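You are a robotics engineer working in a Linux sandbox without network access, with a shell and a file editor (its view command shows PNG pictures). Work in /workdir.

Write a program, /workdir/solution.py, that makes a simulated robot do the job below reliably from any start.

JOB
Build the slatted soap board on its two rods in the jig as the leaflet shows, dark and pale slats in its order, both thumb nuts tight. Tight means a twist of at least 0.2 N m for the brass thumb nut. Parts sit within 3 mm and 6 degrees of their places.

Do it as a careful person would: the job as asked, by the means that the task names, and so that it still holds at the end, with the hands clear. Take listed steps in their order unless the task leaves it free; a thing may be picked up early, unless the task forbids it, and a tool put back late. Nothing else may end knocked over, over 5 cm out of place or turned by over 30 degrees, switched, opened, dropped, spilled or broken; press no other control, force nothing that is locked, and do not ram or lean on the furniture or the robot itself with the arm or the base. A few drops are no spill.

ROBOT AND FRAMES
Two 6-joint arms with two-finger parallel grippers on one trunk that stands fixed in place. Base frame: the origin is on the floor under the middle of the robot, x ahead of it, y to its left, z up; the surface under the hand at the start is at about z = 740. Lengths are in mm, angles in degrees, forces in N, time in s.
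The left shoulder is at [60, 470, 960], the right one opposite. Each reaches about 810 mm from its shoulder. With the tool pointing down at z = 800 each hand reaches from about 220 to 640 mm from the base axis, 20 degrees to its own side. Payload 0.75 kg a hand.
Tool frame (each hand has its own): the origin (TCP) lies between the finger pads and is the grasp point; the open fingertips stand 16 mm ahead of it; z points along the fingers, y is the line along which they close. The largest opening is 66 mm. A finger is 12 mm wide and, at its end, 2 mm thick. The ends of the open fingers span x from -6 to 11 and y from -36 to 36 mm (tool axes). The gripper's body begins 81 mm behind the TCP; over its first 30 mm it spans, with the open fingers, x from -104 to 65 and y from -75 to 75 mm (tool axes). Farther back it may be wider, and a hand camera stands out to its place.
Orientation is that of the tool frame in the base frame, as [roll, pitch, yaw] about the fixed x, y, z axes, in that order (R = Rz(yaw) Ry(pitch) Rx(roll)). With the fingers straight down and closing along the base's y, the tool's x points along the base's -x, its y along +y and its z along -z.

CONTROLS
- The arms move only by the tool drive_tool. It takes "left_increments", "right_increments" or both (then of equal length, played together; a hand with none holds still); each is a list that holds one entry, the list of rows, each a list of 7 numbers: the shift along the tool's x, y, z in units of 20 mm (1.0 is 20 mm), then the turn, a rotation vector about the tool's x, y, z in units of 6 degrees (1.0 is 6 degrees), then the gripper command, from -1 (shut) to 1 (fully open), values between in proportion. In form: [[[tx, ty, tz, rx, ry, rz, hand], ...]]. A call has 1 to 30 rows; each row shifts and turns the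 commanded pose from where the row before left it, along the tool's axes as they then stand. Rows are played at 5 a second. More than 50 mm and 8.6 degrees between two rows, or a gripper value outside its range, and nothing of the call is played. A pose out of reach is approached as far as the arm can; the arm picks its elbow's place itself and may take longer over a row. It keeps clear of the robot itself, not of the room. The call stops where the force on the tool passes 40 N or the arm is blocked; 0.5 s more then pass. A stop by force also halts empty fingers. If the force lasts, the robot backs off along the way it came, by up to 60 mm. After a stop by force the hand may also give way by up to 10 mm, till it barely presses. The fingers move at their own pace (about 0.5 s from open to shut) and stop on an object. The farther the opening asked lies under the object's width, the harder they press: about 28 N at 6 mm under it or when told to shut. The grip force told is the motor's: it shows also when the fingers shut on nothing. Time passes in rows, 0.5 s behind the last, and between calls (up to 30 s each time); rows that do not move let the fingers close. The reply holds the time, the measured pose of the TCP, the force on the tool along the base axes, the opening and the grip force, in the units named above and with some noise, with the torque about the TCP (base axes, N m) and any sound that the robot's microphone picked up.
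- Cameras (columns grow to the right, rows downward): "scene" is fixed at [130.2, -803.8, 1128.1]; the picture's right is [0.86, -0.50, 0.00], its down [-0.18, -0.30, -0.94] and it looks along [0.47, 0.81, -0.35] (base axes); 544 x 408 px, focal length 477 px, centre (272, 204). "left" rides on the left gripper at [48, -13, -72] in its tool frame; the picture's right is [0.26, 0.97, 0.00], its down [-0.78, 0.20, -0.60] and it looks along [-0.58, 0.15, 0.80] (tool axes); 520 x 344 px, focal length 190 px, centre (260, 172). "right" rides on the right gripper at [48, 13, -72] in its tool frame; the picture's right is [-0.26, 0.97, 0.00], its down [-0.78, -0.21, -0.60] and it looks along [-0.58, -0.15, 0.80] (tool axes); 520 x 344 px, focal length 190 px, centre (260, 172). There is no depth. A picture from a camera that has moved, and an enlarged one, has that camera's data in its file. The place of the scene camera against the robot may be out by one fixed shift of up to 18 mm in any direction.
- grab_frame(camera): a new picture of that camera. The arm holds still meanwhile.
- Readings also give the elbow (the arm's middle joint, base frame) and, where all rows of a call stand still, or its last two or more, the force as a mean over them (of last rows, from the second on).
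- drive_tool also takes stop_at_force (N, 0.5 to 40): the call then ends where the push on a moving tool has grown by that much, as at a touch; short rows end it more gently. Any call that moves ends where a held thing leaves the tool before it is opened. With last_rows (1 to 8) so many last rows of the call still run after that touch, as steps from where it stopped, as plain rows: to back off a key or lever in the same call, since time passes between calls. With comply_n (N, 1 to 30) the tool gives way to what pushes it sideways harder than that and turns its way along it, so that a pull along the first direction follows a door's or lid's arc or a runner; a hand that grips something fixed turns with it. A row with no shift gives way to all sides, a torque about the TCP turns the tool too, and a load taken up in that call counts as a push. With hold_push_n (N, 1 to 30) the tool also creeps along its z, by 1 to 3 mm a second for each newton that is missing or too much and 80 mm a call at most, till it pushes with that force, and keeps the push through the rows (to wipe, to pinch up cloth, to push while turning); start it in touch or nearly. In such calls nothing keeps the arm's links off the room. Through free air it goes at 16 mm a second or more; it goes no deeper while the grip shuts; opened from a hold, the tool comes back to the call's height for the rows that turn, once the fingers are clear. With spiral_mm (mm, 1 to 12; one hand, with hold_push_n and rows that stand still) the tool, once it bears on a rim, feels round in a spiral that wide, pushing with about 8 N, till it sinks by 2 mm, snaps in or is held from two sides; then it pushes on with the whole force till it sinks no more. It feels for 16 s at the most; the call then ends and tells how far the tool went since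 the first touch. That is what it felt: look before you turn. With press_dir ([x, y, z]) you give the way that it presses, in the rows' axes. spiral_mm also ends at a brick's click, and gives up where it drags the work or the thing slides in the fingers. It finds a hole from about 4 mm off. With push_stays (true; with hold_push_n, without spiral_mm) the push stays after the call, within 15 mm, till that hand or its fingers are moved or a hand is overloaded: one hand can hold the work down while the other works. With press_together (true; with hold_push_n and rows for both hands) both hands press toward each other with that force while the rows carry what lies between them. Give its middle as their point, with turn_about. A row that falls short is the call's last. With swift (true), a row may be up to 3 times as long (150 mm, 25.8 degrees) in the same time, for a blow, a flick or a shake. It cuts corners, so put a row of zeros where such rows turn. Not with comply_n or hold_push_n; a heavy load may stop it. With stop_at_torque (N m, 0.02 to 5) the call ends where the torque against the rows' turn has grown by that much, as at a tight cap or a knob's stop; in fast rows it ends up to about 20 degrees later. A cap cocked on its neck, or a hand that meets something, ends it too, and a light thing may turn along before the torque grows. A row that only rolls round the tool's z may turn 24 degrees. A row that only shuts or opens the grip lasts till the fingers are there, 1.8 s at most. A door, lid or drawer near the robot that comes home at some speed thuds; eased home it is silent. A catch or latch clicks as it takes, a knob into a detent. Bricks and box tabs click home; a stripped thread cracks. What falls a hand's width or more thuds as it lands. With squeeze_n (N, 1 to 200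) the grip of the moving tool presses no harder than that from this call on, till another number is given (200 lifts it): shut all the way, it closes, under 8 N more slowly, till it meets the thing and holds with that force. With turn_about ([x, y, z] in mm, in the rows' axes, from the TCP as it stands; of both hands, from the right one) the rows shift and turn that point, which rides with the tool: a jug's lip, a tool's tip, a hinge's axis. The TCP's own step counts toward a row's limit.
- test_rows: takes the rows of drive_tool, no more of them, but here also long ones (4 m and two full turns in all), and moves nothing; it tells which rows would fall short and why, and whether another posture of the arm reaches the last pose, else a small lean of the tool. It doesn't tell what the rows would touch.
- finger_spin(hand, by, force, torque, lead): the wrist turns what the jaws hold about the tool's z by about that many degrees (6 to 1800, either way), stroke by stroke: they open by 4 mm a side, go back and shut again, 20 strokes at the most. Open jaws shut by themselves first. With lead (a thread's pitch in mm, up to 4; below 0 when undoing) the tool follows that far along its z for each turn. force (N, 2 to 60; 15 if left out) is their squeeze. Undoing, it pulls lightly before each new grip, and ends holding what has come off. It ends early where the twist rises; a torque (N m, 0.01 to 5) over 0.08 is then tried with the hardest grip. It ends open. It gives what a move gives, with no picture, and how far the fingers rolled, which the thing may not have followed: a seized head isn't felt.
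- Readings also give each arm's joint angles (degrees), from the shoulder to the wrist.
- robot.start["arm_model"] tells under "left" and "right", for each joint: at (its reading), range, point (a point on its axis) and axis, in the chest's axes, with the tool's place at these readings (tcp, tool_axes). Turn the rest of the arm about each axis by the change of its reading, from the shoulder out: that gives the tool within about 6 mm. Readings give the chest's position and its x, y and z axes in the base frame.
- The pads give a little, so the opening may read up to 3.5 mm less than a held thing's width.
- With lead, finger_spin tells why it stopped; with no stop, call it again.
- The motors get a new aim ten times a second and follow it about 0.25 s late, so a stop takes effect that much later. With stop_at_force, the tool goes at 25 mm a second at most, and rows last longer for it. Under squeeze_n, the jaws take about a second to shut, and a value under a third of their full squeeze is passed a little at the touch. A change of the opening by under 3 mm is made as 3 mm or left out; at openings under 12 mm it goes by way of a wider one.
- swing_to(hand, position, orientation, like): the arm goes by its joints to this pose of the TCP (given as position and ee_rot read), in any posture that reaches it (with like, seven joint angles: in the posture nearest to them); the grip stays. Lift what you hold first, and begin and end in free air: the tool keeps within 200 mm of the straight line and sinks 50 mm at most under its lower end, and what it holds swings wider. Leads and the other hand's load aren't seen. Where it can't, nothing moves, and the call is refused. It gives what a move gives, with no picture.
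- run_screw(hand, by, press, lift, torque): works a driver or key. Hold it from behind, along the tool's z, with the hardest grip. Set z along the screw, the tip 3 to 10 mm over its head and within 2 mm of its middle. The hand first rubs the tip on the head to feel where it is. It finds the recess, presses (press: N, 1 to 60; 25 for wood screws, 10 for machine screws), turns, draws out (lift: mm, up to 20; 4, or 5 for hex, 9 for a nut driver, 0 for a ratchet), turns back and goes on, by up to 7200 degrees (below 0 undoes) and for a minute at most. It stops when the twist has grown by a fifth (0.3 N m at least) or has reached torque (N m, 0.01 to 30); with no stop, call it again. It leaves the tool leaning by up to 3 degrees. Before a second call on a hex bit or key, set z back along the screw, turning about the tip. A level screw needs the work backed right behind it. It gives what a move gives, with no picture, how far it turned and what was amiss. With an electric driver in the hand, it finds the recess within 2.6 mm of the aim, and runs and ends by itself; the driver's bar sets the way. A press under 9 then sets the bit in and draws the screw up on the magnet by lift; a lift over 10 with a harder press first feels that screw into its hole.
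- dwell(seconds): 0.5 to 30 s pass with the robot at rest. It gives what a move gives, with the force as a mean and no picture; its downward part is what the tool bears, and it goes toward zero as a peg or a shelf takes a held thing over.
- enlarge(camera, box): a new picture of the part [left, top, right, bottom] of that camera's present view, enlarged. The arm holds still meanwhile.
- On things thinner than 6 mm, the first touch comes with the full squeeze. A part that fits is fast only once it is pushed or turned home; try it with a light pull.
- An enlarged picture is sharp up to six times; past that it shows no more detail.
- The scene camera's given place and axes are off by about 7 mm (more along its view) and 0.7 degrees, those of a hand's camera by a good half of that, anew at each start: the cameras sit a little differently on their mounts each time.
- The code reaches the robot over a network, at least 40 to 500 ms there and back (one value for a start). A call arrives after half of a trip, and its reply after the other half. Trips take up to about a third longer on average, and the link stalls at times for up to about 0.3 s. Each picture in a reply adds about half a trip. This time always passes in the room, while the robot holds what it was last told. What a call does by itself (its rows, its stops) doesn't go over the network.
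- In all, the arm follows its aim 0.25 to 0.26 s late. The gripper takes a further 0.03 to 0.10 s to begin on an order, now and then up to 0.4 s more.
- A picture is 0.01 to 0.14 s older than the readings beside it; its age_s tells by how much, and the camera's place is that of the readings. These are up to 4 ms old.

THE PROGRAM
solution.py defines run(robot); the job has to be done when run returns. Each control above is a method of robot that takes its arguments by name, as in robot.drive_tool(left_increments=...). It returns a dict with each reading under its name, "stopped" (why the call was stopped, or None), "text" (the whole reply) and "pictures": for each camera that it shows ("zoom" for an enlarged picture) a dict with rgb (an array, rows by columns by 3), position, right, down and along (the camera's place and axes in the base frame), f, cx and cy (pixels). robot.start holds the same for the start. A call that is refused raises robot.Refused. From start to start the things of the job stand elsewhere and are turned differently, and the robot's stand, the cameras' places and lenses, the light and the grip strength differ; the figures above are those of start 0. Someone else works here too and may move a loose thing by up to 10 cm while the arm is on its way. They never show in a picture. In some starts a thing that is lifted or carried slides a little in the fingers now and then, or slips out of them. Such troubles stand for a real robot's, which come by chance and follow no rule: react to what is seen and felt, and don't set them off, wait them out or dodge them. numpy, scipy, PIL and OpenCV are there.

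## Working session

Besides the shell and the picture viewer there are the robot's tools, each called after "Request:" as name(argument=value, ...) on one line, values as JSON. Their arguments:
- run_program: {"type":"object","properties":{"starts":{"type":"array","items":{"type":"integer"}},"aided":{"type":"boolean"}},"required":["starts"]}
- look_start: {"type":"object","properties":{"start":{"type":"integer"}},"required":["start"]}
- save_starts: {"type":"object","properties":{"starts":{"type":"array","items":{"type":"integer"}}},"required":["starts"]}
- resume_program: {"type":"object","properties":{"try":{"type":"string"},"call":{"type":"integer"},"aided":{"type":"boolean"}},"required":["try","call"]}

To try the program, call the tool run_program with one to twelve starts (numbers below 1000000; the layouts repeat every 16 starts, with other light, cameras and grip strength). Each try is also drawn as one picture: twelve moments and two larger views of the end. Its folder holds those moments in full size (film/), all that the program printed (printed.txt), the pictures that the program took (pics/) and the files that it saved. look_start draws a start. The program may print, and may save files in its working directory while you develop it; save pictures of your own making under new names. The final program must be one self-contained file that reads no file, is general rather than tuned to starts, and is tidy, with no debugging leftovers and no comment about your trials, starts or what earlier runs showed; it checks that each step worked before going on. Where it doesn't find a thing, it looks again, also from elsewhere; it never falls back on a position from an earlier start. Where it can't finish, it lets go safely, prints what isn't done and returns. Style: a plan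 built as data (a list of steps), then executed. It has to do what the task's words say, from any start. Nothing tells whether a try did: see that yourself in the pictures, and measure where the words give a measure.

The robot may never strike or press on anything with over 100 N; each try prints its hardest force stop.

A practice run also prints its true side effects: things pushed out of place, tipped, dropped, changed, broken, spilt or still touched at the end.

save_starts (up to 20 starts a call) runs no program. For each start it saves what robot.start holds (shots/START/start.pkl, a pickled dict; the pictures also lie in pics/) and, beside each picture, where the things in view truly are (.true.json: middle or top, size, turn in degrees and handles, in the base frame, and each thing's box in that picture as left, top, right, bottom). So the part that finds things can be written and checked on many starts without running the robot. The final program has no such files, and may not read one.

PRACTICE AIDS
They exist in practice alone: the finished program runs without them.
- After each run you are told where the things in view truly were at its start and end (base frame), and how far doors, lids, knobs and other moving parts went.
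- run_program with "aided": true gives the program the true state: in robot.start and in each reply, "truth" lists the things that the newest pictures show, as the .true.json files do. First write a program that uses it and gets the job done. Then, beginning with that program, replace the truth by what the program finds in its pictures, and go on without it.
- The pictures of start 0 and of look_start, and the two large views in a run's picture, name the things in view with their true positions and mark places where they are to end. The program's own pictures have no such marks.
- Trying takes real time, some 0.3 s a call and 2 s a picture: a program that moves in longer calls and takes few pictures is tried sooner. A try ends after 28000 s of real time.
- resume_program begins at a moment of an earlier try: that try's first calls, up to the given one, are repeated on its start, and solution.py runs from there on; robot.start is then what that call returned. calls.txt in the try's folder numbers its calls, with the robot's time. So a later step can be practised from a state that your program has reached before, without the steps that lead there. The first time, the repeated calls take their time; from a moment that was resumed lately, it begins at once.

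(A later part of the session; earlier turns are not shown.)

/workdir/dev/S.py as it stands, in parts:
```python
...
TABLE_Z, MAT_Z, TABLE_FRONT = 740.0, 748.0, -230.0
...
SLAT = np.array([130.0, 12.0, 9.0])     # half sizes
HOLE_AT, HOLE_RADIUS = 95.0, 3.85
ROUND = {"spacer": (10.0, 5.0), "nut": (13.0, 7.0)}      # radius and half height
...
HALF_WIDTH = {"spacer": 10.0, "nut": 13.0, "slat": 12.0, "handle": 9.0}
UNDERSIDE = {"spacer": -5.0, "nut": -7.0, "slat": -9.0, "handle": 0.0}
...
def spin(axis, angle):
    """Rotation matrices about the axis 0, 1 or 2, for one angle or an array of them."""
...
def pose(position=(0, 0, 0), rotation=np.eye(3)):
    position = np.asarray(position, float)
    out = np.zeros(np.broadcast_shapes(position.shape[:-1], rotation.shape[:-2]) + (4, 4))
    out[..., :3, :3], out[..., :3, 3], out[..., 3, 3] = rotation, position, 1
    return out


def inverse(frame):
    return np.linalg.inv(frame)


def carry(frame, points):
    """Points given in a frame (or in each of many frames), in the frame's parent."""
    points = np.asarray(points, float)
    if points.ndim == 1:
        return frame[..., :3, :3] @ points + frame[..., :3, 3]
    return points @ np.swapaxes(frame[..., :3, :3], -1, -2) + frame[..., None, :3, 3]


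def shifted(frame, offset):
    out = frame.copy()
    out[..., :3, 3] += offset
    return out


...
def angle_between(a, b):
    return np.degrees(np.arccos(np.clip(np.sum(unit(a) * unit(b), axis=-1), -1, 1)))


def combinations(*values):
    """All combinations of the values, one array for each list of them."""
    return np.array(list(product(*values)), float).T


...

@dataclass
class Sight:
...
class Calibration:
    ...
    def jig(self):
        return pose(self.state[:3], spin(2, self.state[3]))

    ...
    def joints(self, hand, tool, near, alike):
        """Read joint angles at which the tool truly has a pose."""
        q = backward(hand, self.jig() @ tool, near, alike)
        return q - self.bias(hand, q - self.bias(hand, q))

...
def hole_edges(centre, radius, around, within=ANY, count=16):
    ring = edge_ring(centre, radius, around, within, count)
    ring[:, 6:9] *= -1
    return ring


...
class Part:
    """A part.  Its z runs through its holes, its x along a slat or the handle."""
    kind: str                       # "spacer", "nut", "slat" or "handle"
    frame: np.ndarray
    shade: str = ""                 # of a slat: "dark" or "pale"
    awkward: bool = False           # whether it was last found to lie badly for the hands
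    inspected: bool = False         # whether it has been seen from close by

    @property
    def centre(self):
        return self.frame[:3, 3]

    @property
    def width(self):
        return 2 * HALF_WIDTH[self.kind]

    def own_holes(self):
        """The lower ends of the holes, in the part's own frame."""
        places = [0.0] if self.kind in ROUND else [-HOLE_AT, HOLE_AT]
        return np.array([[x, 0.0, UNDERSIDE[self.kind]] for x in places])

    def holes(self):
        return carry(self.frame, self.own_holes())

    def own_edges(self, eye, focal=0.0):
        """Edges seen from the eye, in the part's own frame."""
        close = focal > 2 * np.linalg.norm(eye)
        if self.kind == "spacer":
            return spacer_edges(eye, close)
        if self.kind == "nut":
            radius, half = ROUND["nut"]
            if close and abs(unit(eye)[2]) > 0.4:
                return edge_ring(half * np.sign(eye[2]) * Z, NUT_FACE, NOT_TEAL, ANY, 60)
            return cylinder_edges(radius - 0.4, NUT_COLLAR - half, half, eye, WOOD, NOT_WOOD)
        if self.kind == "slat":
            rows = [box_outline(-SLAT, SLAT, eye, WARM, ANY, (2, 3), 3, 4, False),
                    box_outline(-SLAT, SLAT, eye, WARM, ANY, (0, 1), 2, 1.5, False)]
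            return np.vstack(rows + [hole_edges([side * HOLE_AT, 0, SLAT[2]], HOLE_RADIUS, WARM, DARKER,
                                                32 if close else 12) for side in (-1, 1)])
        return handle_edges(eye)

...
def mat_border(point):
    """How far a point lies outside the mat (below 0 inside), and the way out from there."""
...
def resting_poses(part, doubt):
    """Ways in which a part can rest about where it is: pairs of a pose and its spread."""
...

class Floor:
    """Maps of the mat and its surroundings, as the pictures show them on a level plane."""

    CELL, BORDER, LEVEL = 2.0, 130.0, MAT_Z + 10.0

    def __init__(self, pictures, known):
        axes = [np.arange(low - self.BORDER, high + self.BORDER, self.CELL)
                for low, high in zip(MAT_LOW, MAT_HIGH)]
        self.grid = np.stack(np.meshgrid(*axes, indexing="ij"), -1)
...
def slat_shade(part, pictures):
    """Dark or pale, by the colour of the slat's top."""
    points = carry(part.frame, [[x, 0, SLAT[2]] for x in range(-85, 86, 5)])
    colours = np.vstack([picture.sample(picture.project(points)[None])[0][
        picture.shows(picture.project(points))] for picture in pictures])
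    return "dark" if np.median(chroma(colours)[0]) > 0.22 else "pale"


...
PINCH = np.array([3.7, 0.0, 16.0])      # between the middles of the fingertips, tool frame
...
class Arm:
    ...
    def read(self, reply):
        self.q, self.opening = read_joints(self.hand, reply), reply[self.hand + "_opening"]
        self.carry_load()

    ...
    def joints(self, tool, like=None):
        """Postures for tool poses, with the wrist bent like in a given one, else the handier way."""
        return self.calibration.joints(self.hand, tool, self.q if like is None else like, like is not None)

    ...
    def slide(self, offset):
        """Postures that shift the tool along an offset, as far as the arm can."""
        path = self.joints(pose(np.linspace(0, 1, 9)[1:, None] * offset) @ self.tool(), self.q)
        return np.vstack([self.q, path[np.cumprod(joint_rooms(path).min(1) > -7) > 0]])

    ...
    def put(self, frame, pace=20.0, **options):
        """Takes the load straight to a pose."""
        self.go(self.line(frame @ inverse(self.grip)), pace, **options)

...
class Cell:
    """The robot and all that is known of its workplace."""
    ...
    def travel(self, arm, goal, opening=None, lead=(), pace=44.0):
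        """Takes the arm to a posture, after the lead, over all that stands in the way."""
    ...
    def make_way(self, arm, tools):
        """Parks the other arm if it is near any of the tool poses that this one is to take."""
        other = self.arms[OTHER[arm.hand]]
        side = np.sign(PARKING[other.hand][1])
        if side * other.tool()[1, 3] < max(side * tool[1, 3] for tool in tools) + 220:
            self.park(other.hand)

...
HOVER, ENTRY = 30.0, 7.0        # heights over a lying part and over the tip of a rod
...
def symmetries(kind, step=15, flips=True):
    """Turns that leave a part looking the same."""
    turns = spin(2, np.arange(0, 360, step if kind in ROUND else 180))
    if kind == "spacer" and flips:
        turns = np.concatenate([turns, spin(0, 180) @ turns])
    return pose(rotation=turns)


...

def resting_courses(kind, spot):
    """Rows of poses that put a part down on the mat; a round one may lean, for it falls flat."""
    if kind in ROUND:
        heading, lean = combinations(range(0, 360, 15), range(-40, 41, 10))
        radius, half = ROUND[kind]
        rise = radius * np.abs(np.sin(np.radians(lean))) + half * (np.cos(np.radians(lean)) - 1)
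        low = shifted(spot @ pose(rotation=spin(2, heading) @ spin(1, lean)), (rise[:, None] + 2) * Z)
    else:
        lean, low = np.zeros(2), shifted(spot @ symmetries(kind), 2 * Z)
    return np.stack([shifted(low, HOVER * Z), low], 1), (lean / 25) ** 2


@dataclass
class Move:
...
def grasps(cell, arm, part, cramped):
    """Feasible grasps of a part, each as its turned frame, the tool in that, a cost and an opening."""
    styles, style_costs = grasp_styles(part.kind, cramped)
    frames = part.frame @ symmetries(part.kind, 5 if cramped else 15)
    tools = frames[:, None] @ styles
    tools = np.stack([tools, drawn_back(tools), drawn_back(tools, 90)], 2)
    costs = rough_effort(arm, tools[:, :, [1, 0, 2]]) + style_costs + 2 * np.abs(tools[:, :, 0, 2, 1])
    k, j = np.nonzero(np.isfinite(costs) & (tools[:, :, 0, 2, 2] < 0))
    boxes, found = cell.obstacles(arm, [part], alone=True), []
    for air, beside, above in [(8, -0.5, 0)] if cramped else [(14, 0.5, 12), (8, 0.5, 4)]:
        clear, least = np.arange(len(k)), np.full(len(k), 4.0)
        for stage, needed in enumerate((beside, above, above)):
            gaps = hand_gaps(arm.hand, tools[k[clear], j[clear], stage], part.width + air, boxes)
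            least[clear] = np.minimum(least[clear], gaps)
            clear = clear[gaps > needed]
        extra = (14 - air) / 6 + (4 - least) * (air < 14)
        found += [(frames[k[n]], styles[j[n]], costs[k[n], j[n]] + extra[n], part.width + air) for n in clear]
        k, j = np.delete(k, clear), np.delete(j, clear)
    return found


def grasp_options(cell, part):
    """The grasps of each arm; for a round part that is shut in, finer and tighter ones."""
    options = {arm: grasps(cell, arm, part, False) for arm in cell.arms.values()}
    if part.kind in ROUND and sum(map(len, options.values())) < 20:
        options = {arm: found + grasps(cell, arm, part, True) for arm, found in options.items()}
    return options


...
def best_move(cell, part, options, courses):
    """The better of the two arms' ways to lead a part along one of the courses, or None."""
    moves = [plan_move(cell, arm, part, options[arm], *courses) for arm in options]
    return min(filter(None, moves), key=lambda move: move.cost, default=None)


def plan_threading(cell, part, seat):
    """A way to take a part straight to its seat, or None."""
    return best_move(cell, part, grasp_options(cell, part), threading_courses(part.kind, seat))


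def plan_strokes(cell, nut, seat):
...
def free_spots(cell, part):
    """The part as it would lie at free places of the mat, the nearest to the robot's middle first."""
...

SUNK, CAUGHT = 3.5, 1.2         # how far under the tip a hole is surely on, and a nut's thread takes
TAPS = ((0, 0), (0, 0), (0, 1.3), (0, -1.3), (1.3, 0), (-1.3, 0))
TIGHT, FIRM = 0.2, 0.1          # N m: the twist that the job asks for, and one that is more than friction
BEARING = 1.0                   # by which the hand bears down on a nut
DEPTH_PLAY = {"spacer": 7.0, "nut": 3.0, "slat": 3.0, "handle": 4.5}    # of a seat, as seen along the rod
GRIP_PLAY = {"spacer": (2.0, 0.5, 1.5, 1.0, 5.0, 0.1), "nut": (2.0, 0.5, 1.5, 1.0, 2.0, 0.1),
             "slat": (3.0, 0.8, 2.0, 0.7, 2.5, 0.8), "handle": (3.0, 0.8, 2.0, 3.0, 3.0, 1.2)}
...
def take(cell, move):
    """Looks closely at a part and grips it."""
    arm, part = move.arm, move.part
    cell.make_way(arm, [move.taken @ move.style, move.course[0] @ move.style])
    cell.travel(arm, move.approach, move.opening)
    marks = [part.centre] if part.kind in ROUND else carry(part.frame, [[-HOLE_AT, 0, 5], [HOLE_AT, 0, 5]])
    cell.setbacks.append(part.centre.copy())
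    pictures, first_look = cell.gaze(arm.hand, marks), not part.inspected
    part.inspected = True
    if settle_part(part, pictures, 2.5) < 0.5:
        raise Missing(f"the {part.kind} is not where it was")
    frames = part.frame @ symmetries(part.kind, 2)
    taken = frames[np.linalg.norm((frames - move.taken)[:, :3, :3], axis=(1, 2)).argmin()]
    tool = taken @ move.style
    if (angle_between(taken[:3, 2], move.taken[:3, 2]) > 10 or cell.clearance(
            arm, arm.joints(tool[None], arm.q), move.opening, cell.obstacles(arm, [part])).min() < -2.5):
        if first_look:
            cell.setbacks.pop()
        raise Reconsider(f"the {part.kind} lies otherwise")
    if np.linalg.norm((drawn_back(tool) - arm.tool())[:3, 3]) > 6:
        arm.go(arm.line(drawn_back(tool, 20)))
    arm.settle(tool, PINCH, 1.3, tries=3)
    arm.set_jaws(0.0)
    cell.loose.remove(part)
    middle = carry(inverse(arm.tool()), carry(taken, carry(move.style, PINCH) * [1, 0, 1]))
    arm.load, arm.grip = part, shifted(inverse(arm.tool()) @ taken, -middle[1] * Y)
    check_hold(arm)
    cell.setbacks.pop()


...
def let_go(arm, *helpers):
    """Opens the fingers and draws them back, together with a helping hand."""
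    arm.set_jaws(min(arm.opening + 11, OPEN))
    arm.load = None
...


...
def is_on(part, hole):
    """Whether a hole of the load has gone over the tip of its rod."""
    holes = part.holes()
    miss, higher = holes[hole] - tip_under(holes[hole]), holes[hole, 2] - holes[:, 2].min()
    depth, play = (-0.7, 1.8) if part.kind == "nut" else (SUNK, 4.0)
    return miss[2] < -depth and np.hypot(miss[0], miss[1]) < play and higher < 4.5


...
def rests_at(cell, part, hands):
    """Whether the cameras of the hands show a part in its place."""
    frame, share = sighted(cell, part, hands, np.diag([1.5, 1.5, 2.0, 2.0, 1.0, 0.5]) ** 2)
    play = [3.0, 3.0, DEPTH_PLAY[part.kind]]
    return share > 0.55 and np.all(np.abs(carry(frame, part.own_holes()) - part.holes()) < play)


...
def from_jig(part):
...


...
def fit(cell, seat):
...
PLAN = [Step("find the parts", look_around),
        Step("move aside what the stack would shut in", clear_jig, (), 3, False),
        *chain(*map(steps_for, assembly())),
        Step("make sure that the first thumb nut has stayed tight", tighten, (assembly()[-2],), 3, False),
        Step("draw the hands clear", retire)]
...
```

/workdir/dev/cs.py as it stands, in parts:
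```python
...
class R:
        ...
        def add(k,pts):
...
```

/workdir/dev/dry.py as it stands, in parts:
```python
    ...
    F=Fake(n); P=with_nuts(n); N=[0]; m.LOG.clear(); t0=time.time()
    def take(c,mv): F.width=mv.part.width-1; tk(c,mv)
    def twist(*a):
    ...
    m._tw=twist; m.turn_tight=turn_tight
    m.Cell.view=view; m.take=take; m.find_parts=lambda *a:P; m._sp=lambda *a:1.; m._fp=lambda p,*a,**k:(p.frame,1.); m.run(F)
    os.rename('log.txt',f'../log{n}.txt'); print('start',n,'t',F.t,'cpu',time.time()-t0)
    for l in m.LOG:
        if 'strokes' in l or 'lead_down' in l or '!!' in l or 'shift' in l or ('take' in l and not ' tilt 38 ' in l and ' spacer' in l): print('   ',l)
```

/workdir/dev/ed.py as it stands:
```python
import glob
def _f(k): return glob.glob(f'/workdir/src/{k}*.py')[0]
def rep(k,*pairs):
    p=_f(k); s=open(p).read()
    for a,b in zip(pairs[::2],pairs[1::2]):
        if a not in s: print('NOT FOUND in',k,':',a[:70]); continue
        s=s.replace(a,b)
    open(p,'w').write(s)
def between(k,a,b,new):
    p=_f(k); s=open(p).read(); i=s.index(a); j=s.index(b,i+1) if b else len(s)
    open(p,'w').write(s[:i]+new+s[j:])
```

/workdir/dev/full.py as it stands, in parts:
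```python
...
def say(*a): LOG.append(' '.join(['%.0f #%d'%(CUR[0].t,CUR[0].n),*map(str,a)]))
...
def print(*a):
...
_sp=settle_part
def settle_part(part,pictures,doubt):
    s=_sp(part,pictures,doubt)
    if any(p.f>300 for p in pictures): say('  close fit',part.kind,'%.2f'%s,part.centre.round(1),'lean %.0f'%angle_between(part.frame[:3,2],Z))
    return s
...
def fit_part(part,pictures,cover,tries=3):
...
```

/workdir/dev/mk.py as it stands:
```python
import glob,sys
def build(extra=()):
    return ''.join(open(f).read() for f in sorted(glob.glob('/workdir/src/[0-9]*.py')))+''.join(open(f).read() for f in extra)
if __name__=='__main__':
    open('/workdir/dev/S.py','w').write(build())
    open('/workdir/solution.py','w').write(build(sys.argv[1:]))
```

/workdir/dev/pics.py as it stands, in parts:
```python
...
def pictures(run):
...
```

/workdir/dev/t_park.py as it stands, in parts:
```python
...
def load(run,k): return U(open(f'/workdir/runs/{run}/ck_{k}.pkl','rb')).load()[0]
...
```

Request:
resume_program(try="runs/022_start1009", call=544, aided=false)

```text
start 1009: the program ran to its end; ended at 961 s after 77 calls; force stops 0; side effects: none; picture: runs/023_start1009/film.png
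truly, at the start (base frame, mm): slat spacer middle [431.0, -138.0, 753.0], turned 19.0 degrees; slat spacer middle [401.0, -352.0, 753.0], turned 76.0 degrees; pale ash slat middle [485.0, 200.0, 757.0], turned 179.0 degrees; slat spacer middle [574.0, -438.0, 753.0], turned 25.0 degrees; slat spacer middle [590.0, -73.0, 753.0], turned 46.0 degrees; dark teak slat middle [448.0, 85.0, 757.0], turned 0.0 degrees; slat spacer middle [324.0, -113.0, 753.0], turned -175.0 degrees; slat spacer middle [301.0, -270.0, 753.0], turned 130.0 degrees; dark teak slat middle [448.0, 301.0, 757.0], turned 0.0 degrees; slat spacer middle [518.0, -107.0, 753.0], turned -10.0 degrees; slat spacer middle [532.0, -431.0, 753.0], turned 95.0 degrees; pale ash slat middle [448.0, 247.0, 757.0], turned 0.0 degrees; slat spacer middle [301.0, -202.0, 753.0], turned -87.0 degrees; slat spacer middle [451.0, -309.0, 753.0], turned -159.0 degrees; dark teak slat middle [448.0, 139.0, 757.0], turned 0.0 degrees; steel hanging handle middle [358.0, -100.0, 763.0], turned -90.0 degrees
truly, at the end (base frame, mm): pale ash slat middle [478.0, -99.0, 785.0], turned 90.0 degrees; dark teak slat middle [478.0, -99.0, 813.0], turned 90.0 degrees; dark teak slat middle [478.0, -100.0, 897.0], turned -90.0 degrees; pale ash slat middle [478.0, -99.0, 869.0], turned 90.0 degrees; dark teak slat middle [478.0, -100.0, 841.0], turned -90.0 degrees; steel hanging handle middle [477.0, -101.0, 921.0], turned -90.0 degrees; brass thumb nut middle [602.0, -389.0, 755.0], turned 17.0 degrees; brass thumb nut middle [510.0, -389.0, 755.0], turned 79.0 degrees; blue guest towel middle [648.0, -702.0, 762.0], its own corners [[724.0, -800.0, 743.0], [629.0, -737.0, 743.0], [516.0, -739.0, 774.0], [706.0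, -555.0, 747.0]], 30% lying open; bamboo drain grid middle [750.0, 378.0, 759.0], turned -2.0 degrees; slat jig board middle [448.0, -70.0, 751.0], turned -90.0 degrees; lavender guest soap middle [783.0, 280.0, 759.0], turned -93.0 degrees
0 #544 STEP 16 put a dark slat on both rods at 897 mm
862 #552   rests slat False 0.93 [[0.4, 1.5, 8.1], [0.2, 1.5, 9.8]]
862 #552   press_home
882 #566   rests slat False 0.98 [[-0.2, 0.8, -3.0], [-0.3, 0.8, -1.7]]
882 #566   nudge_free
902 #580   rests slat True 0.98 [[-0.4, 0.4, -2.1], [-0.4, 0.4, -2.1]]
902 #580 STEP 17 put a handle on both rods at 906 mm
902 #580 take handle right [-120.    0.  748.] tilt 28 cost 0.4
914 #586   close fit handle 0.98 [-120.1   -0.1  747.8] lean 0
918 #588   settle 2 [ 0.2 -0.5 -1.3]
920 #589   held 17.4 [ 0.2 -0.1 -0.3]
930 #597   pin left [0.5 0.6]
930 #597   grip handle 0.87 [-0.4 -0.3 -0.2] [-0.1 -0.2 -0. ] holes [[-17.9, -12.6, 11.5], [-17.3, -12.6, 11.8]]
934 #599   settle 2 [-0.4 -0.5  0.5]
936 #603   grip handle 0.87 [ 0.1  0.  -0. ] [-0.7  0.2  0. ] holes [[0.7, -0.3, -6.0], [0.5, -0.7, 5.0]]
942 #606   settle 3 [-0.5 -0.5  0.1]
944 #610   grip handle 0.88 [ 0.1  0.1 -0.2] [0.9 0.1 0.1] holes [[0.1, -0.8, -8.1], [0.2, -0.8, -9.6]]
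949 #617   rests handle True 0.90 [[-0.4, -1.4, -0.2], [-0.5, -1.4, -1.4]]
```

Request:
resume_program(try="runs/022_start1014", call=533, aided=false)

```text
start 1014: the program ran to its end; ended at 993 s after 69 calls; force stops 0; side effects: none; picture: runs/024_start1014/film.png
truly, at the start (base frame, mm): slat spacer middle [504.0, -247.0, 753.0], turned -162.0 degrees; slat spacer middle [706.0, -269.0, 753.0], turned -6.0 degrees; pale ash slat middle [548.0, 243.0, 757.0], turned 0.0 degrees; slat spacer middle [649.0, -404.0, 753.0], turned 151.0 degrees; slat spacer middle [679.0, -153.0, 753.0], turned 37.0 degrees; dark teak slat middle [548.0, 135.0, 757.0], turned 0.0 degrees; slat spacer middle [716.0, -401.0, 749.0], turned 47.0 degrees; slat spacer middle [651.0, -321.0, 753.0], turned -120.0 degrees; dark teak slat middle [548.0, 351.0, 757.0], turned 0.0 degrees; slat spacer middle [630.0, -128.0, 753.0], turned 113.0 degrees; slat spacer middle [542.0, -317.0, 753.0], turned 115.0 degrees; pale ash slat middle [548.0, 297.0, 757.0], turned 0.0 degrees; slat spacer middle [613.0, -336.0, 753.0], turned -17.0 degrees; slat spacer middle [657.0, -234.0, 753.0], turned -58.0 degrees; dark teak slat middle [548.0, 189.0, 757.0], turned 0.0 degrees; steel hanging handle middle [458.0, -50.0, 763.0], turned -90.0 degrees
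truly, at the end (base frame, mm): pale ash slat middle [579.0, -49.0, 785.0], turned -90.0 degrees; dark teak slat middle [578.0, -50.0, 813.0], turned -90.0 degrees; dark teak slat middle [578.0, -49.0, 897.0], turned -90.0 degrees; pale ash slat middle [578.0, -49.0, 869.0], turned -90.0 degrees; dark teak slat middle [578.0, -49.0, 841.0], turned -90.0 degrees; steel hanging handle middle [578.0, -50.0, 921.0], turned -90.0 degrees; brass thumb nut middle [390.0, -217.0, 755.0], turned -131.0 degrees; brass thumb nut middle [396.0, -319.0, 755.0], turned 104.0 degrees; lavender guest soap middle [817.0, 330.0, 759.0], turned -86.0 degrees; blue guest towel middle [748.0, -652.0, 762.0], its own corners [[824.0, -750.0, 743.0], [729.0, -687.0, 743.0], [616.0, -689.0, 774.0], [806.0, -505.0, 747.0]], 30% lying open; bamboo drain grid middle [850.0, 428.0, 759.0], turned -2.0 degrees; slat jig board middle [548.0, -20.0, 751.0], turned -90.0 degrees; lavender guest soap middle [883.0, 330.0, 759.0], turned -93.0 degrees; teak rod rail middle [578.0, -49.0, 831.0], turned -90.0 degrees
908 put a handle on both rods at 906 mm: the handle lies beside its place
0 #533 STEP 17 put a handle on both rods at 906 mm
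903 #541   rests handle False 0.92 [[1.6, 0.6, 0.5], [3.3, 0.5, 6.5]]
908 #547 !! put a handle on both rods at 906 mm: the handle lies beside its place
908 #547 take handle right [  2.   2. 909.] tilt 56 cost 1.4
921 #554   close fit handle 0.88 [  2.2  -0.9 908.9] lean 4
929 #558   settle 3 [0.3 0.2 1.5]
930 #559   held 17.1 [-0.1 -2.7 -0.1]
940 #567   pin left [0.5 0.6]
940 #567   grip handle 0.83 [0.4 0.7 0.8] [0.6 0.8 0.1] holes [[-19.2, -13.6, 11.0], [-18.4, -13.7, 6.6]]
944 #568   settle 1 [-0.8 -0.5 -1. ]
946 #571   grip handle 0.84 [ 0.1 -0.2  0.4] [ 0.4  0.2 -0.2] holes [[1.4, 0.1, -2.5], [2.2, -0.3, 8.5]]
953 #575   settle 3 [ 1.1 -0.4  1.1]
955 #578   grip handle 0.81 [-1.  -0.1 -0. ] [-0.8  1.7  0.1] holes [[-0.9, -0.7, -10.0], [-0.9, -0.7, -4.5]]
961 #581   settle 3 [ 1.6 -0.5 -0.3]
964 #584   grip handle 0.78 [ 0.6  0.5 -3. ] [ 0.3 -2.8 -0.1] holes [[2.5, -0.8, -12.3], [4.2, -1.0, -3.2]]
971 #588   settle 3 [ 1.2 -1.5 -0.6]
973 #591   grip handle 0.75 [ 0.5  0.1 -0.1] [ 0.1 -0.4 -0.1] holes [[2.3, -0.8, -4.9], [3.6, -0.8, -3.5]]
980 #598   rests handle True 0.87 [[-0.3, -1.3, -3.0], [-0.5, -1.3, 0.4]]
```

```bash
cd /workdir/runs; ls -la --time-style=full-iso 02[34]*/solution.py 02[34]*/log.txt | cut -c30-
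```

```text
90 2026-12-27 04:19:27.715142392 +0000 023_start1009/log.txt
92 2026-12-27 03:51:01.393282717 +0000 023_start1009/solution.py
75 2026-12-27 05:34:13.396474619 +0000 024_start1014/log.txt
92 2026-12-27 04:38:47.173304541 +0000 024_start1014/solution.py
```

```bash
cd /workdir/dev; cat sv.py; python3 - <<'E'
from ed import *
rep('80','''    depth, play = (-0.7, 1.8) if part.kind == "nut" else (SUNK, 4.0)
    return miss[2] < -depth and np.hypot(miss[0], miss[1]) < play and higher < 4.5
''','''    play = 1.8 if part.kind == "nut" else 4.0
    return miss[2] < -SUNK[part.kind] and np.hypot(miss[0], miss[1]) < play and higher < 4.5
''','''SUNK, CAUGHT = 3.5, 1.2         # how far under the tip a hole is surely on, and a nut's thread takes
''','''SUNK = {"spacer": 3.5, "nut": -0.7, "slat": 3.5, "handle": 4.5}     # under the tip, for a hole that is on
TOO_HIGH = {"spacer": 7.0, "nut": 3.0, "slat": 4.0, "handle": 4.5}  # over its seat, as seen along the rod
CAUGHT = 1.2                    # how far under the tip a nut's thread takes
''','''DEPTH_PLAY = {"spacer": 7.0, "nut": 3.0, "slat": 3.0, "handle": 4.5}    # of a seat, as seen along the rod
''','',
'''    play = [3.0, 3.0, DEPTH_PLAY[part.kind]]
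    return share > 0.55 and np.all(np.abs(carry(frame, part.own_holes()) - part.holes()) < play)
''','''    miss = carry(frame, part.own_holes()) - part.holes()
    return share > 0.55 and np.all((miss > [-3, -3, -6]) & (miss < [3, 3, TOO_HIGH[part.kind]]))
''')
between('40','def settle_part(','class Floor:','''def tumbled_poses(part, doubt):
    """Ways to rest after a fall: a spacer on its side, a slat across something."""
    if part.kind == "spacer" and mat_border(part.centre)[0] < 0:
        return [(pose([*part.centre[:2], MAT_Z + ROUND["spacer"][0]], spin(2, heading) @ spin(1, 90)),
                 [doubt] * 3 + [12.0, 1.0, 0.1]) for heading in range(0, 180, 30)]
    if part.kind == "slat":
        flat = resting_poses(part, doubt)[0][0]
        return [(shifted(flat, SLAT[2] * Z) @ pose(rotation=spin(1, pitch)),
                 [doubt + 2, doubt + 2, 6.0, 8.0, 2.5, doubt / 2]) for pitch in (-5, 0, 5)]
    return []


def settle_part(part, pictures, doubt):
    """Fits a lying part to the pictures in each way that it can rest; returns the share that fits."""
    fits = []
    for poses, odds in ((resting_poses(part, doubt), 0.0), (tumbled_poses(part, doubt), 0.12)):
        if max((share for share, _ in fits), default=0.0) > 0.8:
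            break
        for k, (frame, spread) in enumerate(poses):
            cover = np.diag(np.square(spread))
            if part.kind in ROUND:
                cover[:3, :3] = frame[:3, :3].T @ np.diag([doubt, doubt, 0.7]) ** 2 @ frame[:3, :3]
            frame, share = fit_part(Part(part.kind, frame), pictures, cover)
            fits.append((share - (odds or 0.02 * k), frame))
    share, part.frame = max(fits, key=lambda fit: fit[0])
    return share


''')
E
python3 mk.py logrobot.py full.py; cat pics.py
```

```text
"""replay the first survey of runs"""
from pics import *
import S,sys,re,time
from cs import true_parts
import ov,tcal
def survey_pics(run,k=0):
    P=pictures(run)
    if os.path.exists(run+'/log.txt'):
        n=[int(re.search(r'#(\d+)',l).group(1)) for l in open(run+'/log.txt') if ' survey ' in l][k]
        return [p for p in P if p.n<=n][-7:]
    return P[:7]
FIXED=Cell.jig_boxes(None)+Cell.rod_boxes(None)
def check(run,verbose=False,k=0,stack=()):
    s=int(run.split('start')[1]); P=survey_pics(run,k); log=[]
    sp=S.settle_part
    def spy(part,pics,d):
        c=part.centre.copy(); r=sp(part,pics,d); log.append('%s %s %.2f'%(part.kind[:2],c[:2].round().astype(int).tolist(),r)); return r
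    S.settle_part=spy; t=time.time(); parts=find_parts(P,FIXED+[b for p in stack for b in p.boxes()]); S.settle_part=sp
    off=np.r_[np.add([528,-100],tcal.SHIFT[s%16]),0]; T=[(t['name'],t['centre']-off) for t in ov.truth(s)]
    odd=[(p.kind+p.shade,p.centre.round().tolist()) for p in parts if p.kind!='nut' and not any(np.linalg.norm((c-p.centre)[:2])<4 and p.shade in nm for nm,c in T)]
    miss=[(nm,c.round().tolist()) for nm,c in T if not any(np.linalg.norm((c-p.centre)[:2])<4 for p in parts)]
    print(run[8:],k,[sum(p.kind==k for p in parts) for k in('slat','handle','nut','spacer')],'%.1fs'%(time.time()-t),'odd',odd,'miss',miss if not k else '')
    print('    ',[l for l in log if verbose or float(l.split()[-1])<.7])
    return P,parts
if __name__=='__main__':
    for run in sys.argv[1:] or sorted(glob.glob('../runs/007_*')+glob.glob('../runs/009_*')+glob.glob('../runs/016_start[058]')): check(run)
from S import *
import u,pickle,glob,os
np.set_printoptions(precision=2,suppress=True,linewidth=170)
def pictures(run):
    BAND,PICS=pickle.load(open(f'{run}/band.pkl','rb')); out=[]
    fs=[f[:-4] for f in sorted(glob.glob(f'{run}/pics/*.png'),key=lambda f:int(os.path.basename(f).split('_')[0])) if 'scene' not in f and not os.path.basename(f).startswith('000_')]
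    PICS=[d for d in PICS if d['n']>0]
    for d,f in zip(PICS[::-1],fs[::-1]):
        n=d['n']; f=[f]
        p=Picture(u.load(f[0]),d['hand'],d['gains']); p.camera=d['camera']; p.tool=d['tool']; p.d=d; p.n=n
        for side in (-1,1):
            for k in range(3): p.hidden|=p.outline(carry(p.tool,finger_corners(d['opening'],side,[k,k+1])),2+5*k)
        out.append(p)
    return out[::-1]
def show(p,parts=(),points=(),k=1,text=''):
    im=cv2.resize(np.clip(p.rgb,0,255).astype(np.uint8),None,fx=k,fy=k,interpolation=cv2.INTER_CUBIC)
    for part in parts:
        e=p.visible(edges_in(part.frame,part.own_edges(carry(inverse(part.frame),p.camera[:3,3]),p.f)))
        e=e[p.local(e[:,:3])[:,2]>15]
        if not len(e): continue
        off=edge_offsets(p,e,np.full(len(e),2*np.sqrt(max(p.f/200,1))))
        for x,o in zip(p.project(e[:,:3]),off): cv2.circle(im,tuple(int(v) for v in (x*k-.5)*16),16,(0,255,0) if abs(o)<1.2*np.sqrt(max(p.f/200,1)) else (255,0,0),-1,cv2.LINE_AA,4)
    for x in points:
        if x is not None: cv2.circle(im,tuple(int(v) for v in (p.project(x)*k-.5)*16),32,(255,0,255),-1,cv2.LINE_AA,4)
    cv2.putText(im,f'{p.n} {text}',(4,16),0,.5,(255,255,0),1)
    return im
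```

```bash
cd /workdir/dev; python3 sv.py ../runs/022_* ../runs/020_* ../runs/007_* 2>&1 | cut -c1-330; cat > t_close.py <<'E'
"""re-run the close looks before each grasp with the present settle_part"""
from pics import *
import sys,S
for run in sys.argv[1:]:
    P={p.n:p for p in pictures(run)}; F=pickle.load(open(run+'/fits.pkl','rb')); seen=set(); out=[]
    for f in F:
        if f['by']!='settle_part' or f['n'] in seen: continue
        seen.add(f['n']); pics=[]
        for k,cam,bl in f['pics']: p=P[k]; p.camera=cam; p.blockers=bl; pics.append(p)
        part=Part(f['kind'],f['frame'].copy()); s=settle_part(part,pics,2.5); lean=angle_between(part.frame[:3,2],Z)
        if s<.8 or lean>3: out.append('%d %s %.2f l%.0f z%.0f'%(f['n'],f['kind'][:2],s,lean,part.centre[2]))
    print(run[8:],len(seen),out)
E
python3 t_close.py ../runs/022_* ../runs/020_*
```

```text
022_start1009 0 [5, 1, 2, 10] 3.0s odd [] miss []
     ['sl [210, 48] 0.48', 'nu [34, -290] 0.69', 'sp [94, -338] 0.62', 'sp [-166, 424] 0.33', 'sp [-90, -388] 0.05', 'sp [56, -330] 0.67']
022_start1010 0 [5, 1, 2, 10] 3.1s odd [] miss []
     ['nu [-68, -252] 0.68', 'sp [-204, 448] 0.07', 'sp [-164, 428] 0.38', 'sp [-180, -362] 0.19', 'sp [-206, -368] 0.22', 'sp [-194, -330] 0.29', 'sp [-170, 448] 0.21']
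022_start1012 0 [5, 1, 2, 10] 2.3s odd [] miss []
     ['nu [-166, -34] 0.64', 'sp [-170, 426] 0.35']
022_start1014 0 [5, 1, 2, 10] 3.0s odd [('spacer', [52.0, -79.0, 754.0]), ('spacer', [101.0, -104.0, 754.0])] miss []
     ['sl [214, 54] 0.43', 'sp [-168, 426] 0.20', 'sp [-58, 320] 0.22']
020_start0 0 [5, 1, 2, 10] 2.3s odd [] miss []
     ['sp [38, -84] 0.67']
020_start3 0 [5, 1, 2, 10] 2.3s odd [] miss []
     ['sp [-206, -336] 0.37']
020_start5 0 [5, 1, 2, 10] 2.9s odd [] miss []
     ['sp [-168, 426] 0.37', 'sp [-178, 454] 0.04', 'sp [-86, -388] 0.00']
020_start8 0 [5, 1, 2, 10] 3.4s odd [] miss []
     ['sl [215, 46] 0.38', 'sp [-204, 448] 0.00', 'sp [-132, -366] 0.46', 'sp [-124, -388] 0.13', 'sp [-174, 428] 0.36', 'sp [-48, 268] 0.15']
007_start0 0 [5, 1, 2, 10] 2.3s odd [] miss []
     ['sp [38, -82] 0.64']
007_start10 0 [5, 1, 2, 10] 2.9s odd [] miss []
     ['sp [-204, 448] 0.07', 'sp [-206, -364] 0.27', 'sp [-198, -330] 0.34', 'sp [-164, 448] 0.00', 'sp [-166, 430] 0.29', 'sp [-186, -360] 0.31']
007_start11 0 [5, 1, 2, 10] 3.6s odd [] miss []
     ['nu [36, -314] 0.68', 'nu [-114, -236] 0.61', 'sp [110, -322] 0.67', 'sp [-206, 446] 0.41', 'sp [-200, -330] 0.37', 'sp [-206, -360] 0.29', 'sp [-180, 432] 0.41', 'sp [-190, -356] 0.09', 'sp [-42, 264] 0.36']
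007_start15 0 [5, 1, 2, 11] 2.7s odd [('spacer', [-203.0, -323.0, 745.0])] miss []
     ['sl [219, 39] 0.47', 'sp [-200, -328] 0.52', 'sp [-206, 444] 0.13']
007_start4 0 [5, 1, 2, 10] 3.0s odd [] miss []
     ['nu [-168, -34] 0.61', 'sp [-166, 422] 0.18', 'sp [-48, 262] 0.39']
007_start6 0 [5, 1, 2, 10] 2.8s odd [('spacer', [52.0, -79.0, 753.0]), ('spacer', [101.0, -104.0, 754.0])] miss []
     ['sp [-202, 450] 0.00', 'sp [-168, 430] 0.37', 'sp [-194, -322] 0.20']
007_start7 0 [5, 1, 2, 10] 3.2s odd [] miss []
     ['sp [-168, 428] 0.38', 'sp [-186, -108] 0.28']
007_start8 0 [5, 1, 2, 10] 3.4s odd [] miss []
     ['sl [215, 46] 0.34', 'sp [-202, 450] 0.00', 'sp [-134, -364] 0.42', 'sp [-172, 428] 0.36', 'sp [-124, -388] 0.15', 'sp [-50, 268] 0.20']
022_start1009 21 ['26 sp 0.79 l0 z754', '39 sp 0.77 l1 z753', '125 sp 0.69 l0 z753']
022_start1010 22 []
022_start1012 23 ['26 sp 0.75 l0 z754', '38 sp 0.80 l0 z753', '66 sp 0.00 l0 z753', '376 sp 0.81 l37 z750', '672 nu 0.66 l1 z747']
022_start1014 25 ['168 sp 0.92 l15 z750', '396 sp 0.86 l31 z749', '400 sp 0.81 l31 z749']
020_start0 20 ['27 sp 0.72 l0 z754', '310 sp 0.87 l28 z750', '460 ha 0.00 l0 z748']
020_start3 16 ['202 sp 0.75 l33 z749', '351 sp 0.78 l1 z753']
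020_start5 21 ['200 sp 0.85 l33 z750', '383 sp 0.94 l32 z749', '386 sp 0.13 l28 z750', '408 sp 0.87 l30 z749']
020_start8 21 ['52 sp 0.79 l0 z753', '316 sp 0.88 l40 z750']
```

```bash
cd /workdir/dev; python3 - <<'E'
from ed import *
rep('40','''    inspected: bool = False         # whether it has been seen from close by
''','''    inspected: bool = False         # whether it has been seen from close by
    edgewise: bool = False          # whether a slat was found on its narrow side
''','''        return 2 * HALF_WIDTH[self.kind]
''','''        return 2 * (SLAT[2] if self.edgewise else HALF_WIDTH[self.kind])
''','''            return np.vstack(rows + [hole_edges([side * HOLE_AT, 0, SLAT[2]], HOLE_RADIUS, WARM, DARKER,
                                                32 if close else 12) for side in (-1, 1)])
''','''            if abs(eye[2]) > 30:
                rows += [hole_edges([side * HOLE_AT, 0, np.sign(eye[2]) * SLAT[2]], HOLE_RADIUS, WARM, DARKER,
                                    32 if close else 12) for side in (-1, 1)]
            return np.vstack(rows)
''','''a spacer on its side, a slat across something."""''','''a spacer on its side, a slat on its side or across something."""''',
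'''        return [(shifted(flat, SLAT[2] * Z) @ pose(rotation=spin(1, pitch)),
                 [doubt + 2, doubt + 2, 6.0, 8.0, 2.5, doubt / 2]) for pitch in (-5, 0, 5)]
''','''        edgewise = flat @ pose((SLAT[1] - SLAT[2]) * Z, spin(0, 90))
        return [(edgewise, [doubt, 0.7, doubt, 0.5, doubt / 2, 0.2])] + [
            (flat @ pose(SLAT[2] * Z, spin(1, pitch)), [doubt + 2, doubt + 2, 6.0, 8.0, 2.5, doubt / 2])
            for pitch in (-5, 0, 5)]
''','''    share, part.frame = max(fits, key=lambda fit: fit[0])
    return share
''','''    share, part.frame = max(fits, key=lambda fit: fit[0])
    part.edgewise = part.kind == "slat" and abs(part.frame[2, 1]) > 0.7
    return share
''','''    points = carry(part.frame, [[x, 0, SLAT[2]] for x in range(-85, 86, 5)])
''','''    points = carry(part.frame, [[x, 0, 0] for x in range(-85, 86, 5)]) + SLAT[2] * Z
''')
rep('70','''    frames = part.frame @ symmetries(part.kind, 5 if cramped else 15)
''','''    if part.edgewise:
        styles = np.concatenate([pose(rotation=spin(0, roll)) @ shifted(styles, 7 * Z) for roll in (-90, 90)])
        style_costs = np.tile(style_costs, 2)
    frames = part.frame @ symmetries(part.kind, 5 if cramped else 15)
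''','''    """A way to take a part straight to its seat, or None."""
''','''    """A way to take a part straight to its seat, or None."""
    if part.edgewise:
        return None
''')
between('70','def resting_courses(','@dataclass','''def resting_courses(kind, spot):
    """Rows of poses that put a part down on the mat; a round one or a slat may lean, for it falls flat."""
    if kind in ROUND:
        heading, lean = combinations(range(0, 360, 15), range(-40, 41, 10))
    else:
        heading, lean = combinations((0, 180), (0, -42, 42) if kind == "slat" else [0])
    rise = (HALF_WIDTH[kind] * np.abs(np.sin(np.radians(lean)))
            + UNDERSIDE[kind] * (1 - np.cos(np.radians(lean))) + 2)
    low = shifted(spot @ pose(rotation=spin(2, heading) @ spin(int(kind in ROUND), lean)), rise[:, None] * Z)
    return np.stack([shifted(low, HOVER * Z), low], 1), (lean / 25) ** 2


''')
rep('80','carry(taken, carry(move.style, PINCH) * [1, 0, 1]))','carry(tool, PINCH))')
open('inj.py','w').write('''
def tumble(cell,what):
    """practice only: lay a part down badly"""
    kind='spacer' if what=='spacer' else 'slat'
    parts=sorted([p for p in cell.loose if p.kind==kind and p.shade in('','dark') and p.frame[2,2]>.98 and p.centre[2]>752],key=lambda p:abs(p.centre[1]-(-150 if kind=='spacer' else 0))+(0 if from_jig(p)>100 or kind=='slat' else 500))
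    part=parts[0]; spots=free_spots(cell,part)[:6]
    if what=='spacer':
        low=np.array([shifted(s.frame@pose(rotation=spin(2,h)@spin(1,l)),9*Z) for s in spots for h in range(0,360,20) for l in(-88,88)])
    elif what=='edge':
        low=np.array([shifted(s.frame@pose(rotation=spin(2,h)@spin(0,l)),z*Z) for s in spots for h in(0,180) for l in(-66,66) for z in (26,34)])
    else:
        other=min([p for p in cell.loose if p.kind=='slat' and p is not part],key=lambda p:abs(p.centre[1]-part.centre[1]))
        low=np.array([pose(other.centre+[0,-37,24],spin(2,h+19)) for h in(0,180)])
    mv=best_move(cell,part,grasp_options(cell,part),(np.stack([shifted(low,30*Z),low],1),np.zeros(len(low))))
    say('TUMBLE',what,mv and mv.course[-1][:3,3].round())
    if not mv: return
    take(cell,mv); arm=mv.arm; cell.make_way(arm,[mv.course[0]@mv.style])
    cell.travel(arm,arm.joints(mv.course[0]@inverse(arm.grip),mv.arrival),lead=arm.slide(35*Z)); arm.put(mv.course[-1],free=False); let_go(arm)
    return mv.course[-1]
TUMBLES={(478,-50):'spacer',(478,0):'edge',(528,-100):'spacer',(578,-100):'across'}
_la=look_around
def look_around2(cell):
    _la(cell); j=cell.calibration.jig()[:2,3]; what=[w for k,w in TUMBLES.items() if np.abs(j-k).max()<22]
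    if what and cell.surveys==1:
        at=tumble(cell,what[0]); TUMBLED(cell,at,what[0]); _la(cell)
        if at is not None:
            p=min(cell.loose,key=lambda p:np.linalg.norm(p.centre-at[:3,3])); say('TUMBLED',p.kind,p.centre.round(),'lean %.0f'%angle_between(p.frame[:3,2],Z),p.edgewise)
def TUMBLED(*a): pass
PLAN[0].action=look_around2
''')
s=open('dry.py').read()
s=s.replace("    m.Cell.view=view;","""    def tumbled(c,at,what):
        if at is None: return
        k='spacer' if what=='spacer' else 'slat'; f=at.copy()
        if what=='edge': f=m.resting_poses(m.Part(k,at),1)[0][0]@pose([0,0,3],spin(0,90))
        elif what=='across': f=shifted(at,-15*Z)@pose(rotation=spin(1,-5*np.sign(at[0,0])))
        else: f[2,3]=758
        P.append(m.Part(k,f,'dark'*(k=='slat'),edgewise=what=='edge'))
    def sp_(part,*a):
        if part.kind=='slat' and .3<abs(part.frame[2,1])<.8: part.frame=m.resting_poses(part,1)[0][0]; part.edgewise=False
        if part.kind=='spacer' and part.centre[2]>754: part.frame=m.resting_poses(part,1)[0][0] if abs(part.frame[2,2])>.5 else part.frame
        return 1.
    m.TUMBLED=tumbled
    m.Cell.view=view;""").replace("m._sp=lambda *a:1.","m._sp=sp_").replace("'shift' in l or","'shift' in l or 'TUMB' in l or ('take slat' in l and 'TUMBLES' in dir(m)) or")
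s=s.replace("F.width=mv.part.width-1","F.width=mv.part.width-1")
open('dry.py','w').write(s)
E
python3 mk.py logrobot.py full.py inj.py; (python3 dry.py 9 11 > /tmp/d1.txt 2>&1 & python3 dry.py 7 8 > /tmp/d2.txt 2>&1; wait); cat /tmp/d1.txt /tmp/d2.txt | cut -c1-200
```

```text
869 A thumb nut has taken a twist of about 0.30 N m.
1011 A thumb nut has taken a twist of about 0.30 N m.
1101 A thumb nut has taken a twist of about 0.30 N m.
1114 The soap board is built and both thumb nuts are tight.
start 9 t 1113.5000000000493 cpu 24.020705699920654
    41 #21 TUMBLE spacer [-110. -220.  762.]
    89 #46 TUMBLED spacer [-110. -220.  758.] lean 88 False
    89 #46 take spacer right [ 54.  53. 753.] tilt -26 cost 5.4
    108 #54   shift to [ -85. -145.  755.]
    190 #100 take slat left [-30. 293. 757.] tilt 16 cost 3.5
    312 #171 take slat left [-46. 176. 757.] tilt 12 cost 1.9
    432 #242 take slat left [-30. 239. 757.] tilt 16 cost 0.9
    539 #309 take slat left [-30. 347. 757.] tilt 12 cost 1.9
    619 #356 take spacer right [136. -80. 750.] tilt -66 cost 4.0
    637 #364   shift to [-85. 130. 757.]
    678 #390 take slat left [-30. 401. 757.] tilt 12 cost 1.5
    794 #469   strokes right 70 tilt 34
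    869 #518 !! A thumb nut has taken a twist of about 0.30 N m.
    891 #528   shift to [-85.  55. 759.]
    937 #555   strokes left 60 tilt 38
    1011 #603 !! A thumb nut has taken a twist of about 0.30 N m.
    1011 #603   strokes right 70 tilt 34
    1101 #670 !! A thumb nut has taken a twist of about 0.30 N m.
    1114 #674 !! The soap board is built and both thumb nuts are tight.
897 A thumb nut has taken a twist of about 0.30 N m.
1024 A thumb nut has taken a twist of about 0.30 N m.
1110 A thumb nut has taken a twist of about 0.30 N m.
1114 The soap board is built and both thumb nuts are tight.
start 11 t 1113.8000000000495 cpu 19.973308086395264
    41 #21 TUMBLE edge [-35. 180. 791.]
    41 #21 take slat left [-30. 185. 757.] tilt -32 cost 14.0
    95 #48 TUMBLED slat [-35. 180. 760.] lean 90 True
    95 #48 take spacer right [ 42. -71. 753.] tilt -6 cost 12.8
    114 #55   shift to [-85.  55. 757.]
    126 #63 take slat left [-35. 180. 760.] tilt 90 cost 4.1
    139 #69   shift to [-35. 180. 765.]
    208 #113 take slat left [-30. 293. 757.] tilt 8 cost 3.9
    295 #164 take spacer left [-85.  55. 753.] tilt 46 cost 0.6
    336 #187 take slat left [-35. 180. 757.] tilt 16 cost 1.6
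    392 #221 take spacer right [-202.  -27.  749.] tilt 54 cost 3.1
    423 #238 take spacer right [-123. -294.  753.] tilt 42 cost 0.5
    459 #258 take slat left [-30. 239. 757.] tilt 20 cost 1.2
    544 #311 take spacer right [-175. -265.  753.] tilt 42 cost 0.4
    583 #332 take slat left [-30. 347. 757.] tilt 8 cost 1.6
    674 #385 take spacer right [  42. -357.  753.] tilt 42 cost 0.4
    700 #402 take slat left [-61. 428. 756.] tilt 16 cost 1.3
    827 #484   strokes right 60 tilt 38
    897 #530 !! A thumb nut has taken a twist of about 0.30 N m.
    913 #538   shift to [-110.    5.  757.]
    955 #565   strokes left 60 tilt 38
    1024 #611 !! A thumb nut has taken a twist of about 0.30 N m.
    1024 #611   strokes right 60 tilt 38
    1110 #674 !! A thumb nut has taken a twist of about 0.30 N m.
    1114 #675 !! The soap board is built and both thumb nuts are tight.
924 A thumb nut has taken a twist of about 0.30 N m.
1024 A thumb nut has taken a twist of about 0.30 N m.
1113 A thumb nut has taken a twist of about 0.30 N m.
1117 The soap board is built and both thumb nuts are tight.
start 7 t 1117.1000000000538 cpu 17.35630774497986
    41 #21 TUMBLE spacer [-160. -120.  762.]
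    97 #51 TUMBLED spacer [-160. -120.  758.] lean 88 False
    104 #56   shift to [-135.  105.  755.]
    128 #70   shift to [-135.   55.  757.]
    199 #115 take slat left [-30. 293. 757.] tilt 40 cost 0.5
    287 #167 take spacer right [ 137. -153.  749.] tilt 54 cost 1.9
    321 #187 take slat left [-30. 185. 757.] tilt 40 cost 0.3
    443 #259 take slat left [-30. 239. 757.] tilt 40 cost 0.3
    516 #306 take spacer right [-202.  -87.  749.] tilt 42 cost 0.4
    557 #327 take slat left [-30. 347. 757.] tilt 40 cost 0.4
    605 #358 take spacer right [ 135. -354.  750.] tilt 46 cost 0.8
    641 #378 take spacer right [117. -76. 753.] tilt 26 cost 4.9
    695 #402 take slat left [-28. 414. 757.] tilt 48 cost 1.7
    854 #493   strokes right 60 tilt 38
    924 #539 !! A thumb nut has taken a twist of about 0.30 N m.
    969 #559   strokes right 40 tilt 46
    1024 #596 !! A thumb nut has taken a twist of about 0.30 N m.
    1024 #596   strokes right 70 tilt 30
    1113 #663 !! A thumb nut has taken a twist of about 0.30 N m.
    1117 #664 !! The soap board is built and both thumb nuts are tight.
884 A thumb nut has taken a twist of about 0.30 N m.
973 A thumb nut has taken a twist of about 0.30 N m.
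1056 A thumb nut has taken a twist of about 0.30 N m.
1063 The soap board is built and both thumb nuts are tight.
start 8 t 1063.2000000000469 cpu 18.95208430290222
    41 #21 TUMBLE across [-30. 202. 781.]
    41 #21 take slat left [-30. 185. 757.] tilt 36 cost 0.1
    88 #49 TUMBLED slat [-30. 202. 766.] lean 5 False
    88 #49 take spacer right [ 71.  23. 753.] tilt -42 cost 2.7
    104 #56   shift to [-160.   30.  755.]
    118 #66 take spacer right [-58. -17. 753.] tilt 30 cost 0.4
    129 #71   shift to [-160.  -20.  755.]
    160 #95 take spacer right [  88. -122.  753.] tilt 42 cost 0.7
    194 #115 take slat left [-30. 293. 757.] tilt 52 cost 4.2
    324 #191 take slat right [-30. 202. 766.] tilt 36 cost 0.3
    451 #266 take slat left [-30. 239. 757.] tilt 56 cost 1.9
    554 #332 take slat left [-30. 347. 757.] tilt 56 cost 1.5
    670 #399 take slat left [-30. 401. 757.] tilt 56 cost 1.4
    814 #485   strokes right 60 tilt 42
    884 #531 !! A thumb nut has taken a twist of about 0.30 N m.
    917 #550   strokes left 30 tilt 50
    973 #585 !! A thumb nut has taken a twist of about 0.30 N m.
    973 #585   strokes right 60 tilt 42
    1056 #647 !! A thumb nut has taken a twist of about 0.30 N m.
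    1063 #649 !! The soap board is built and both thumb nuts are tight.
```

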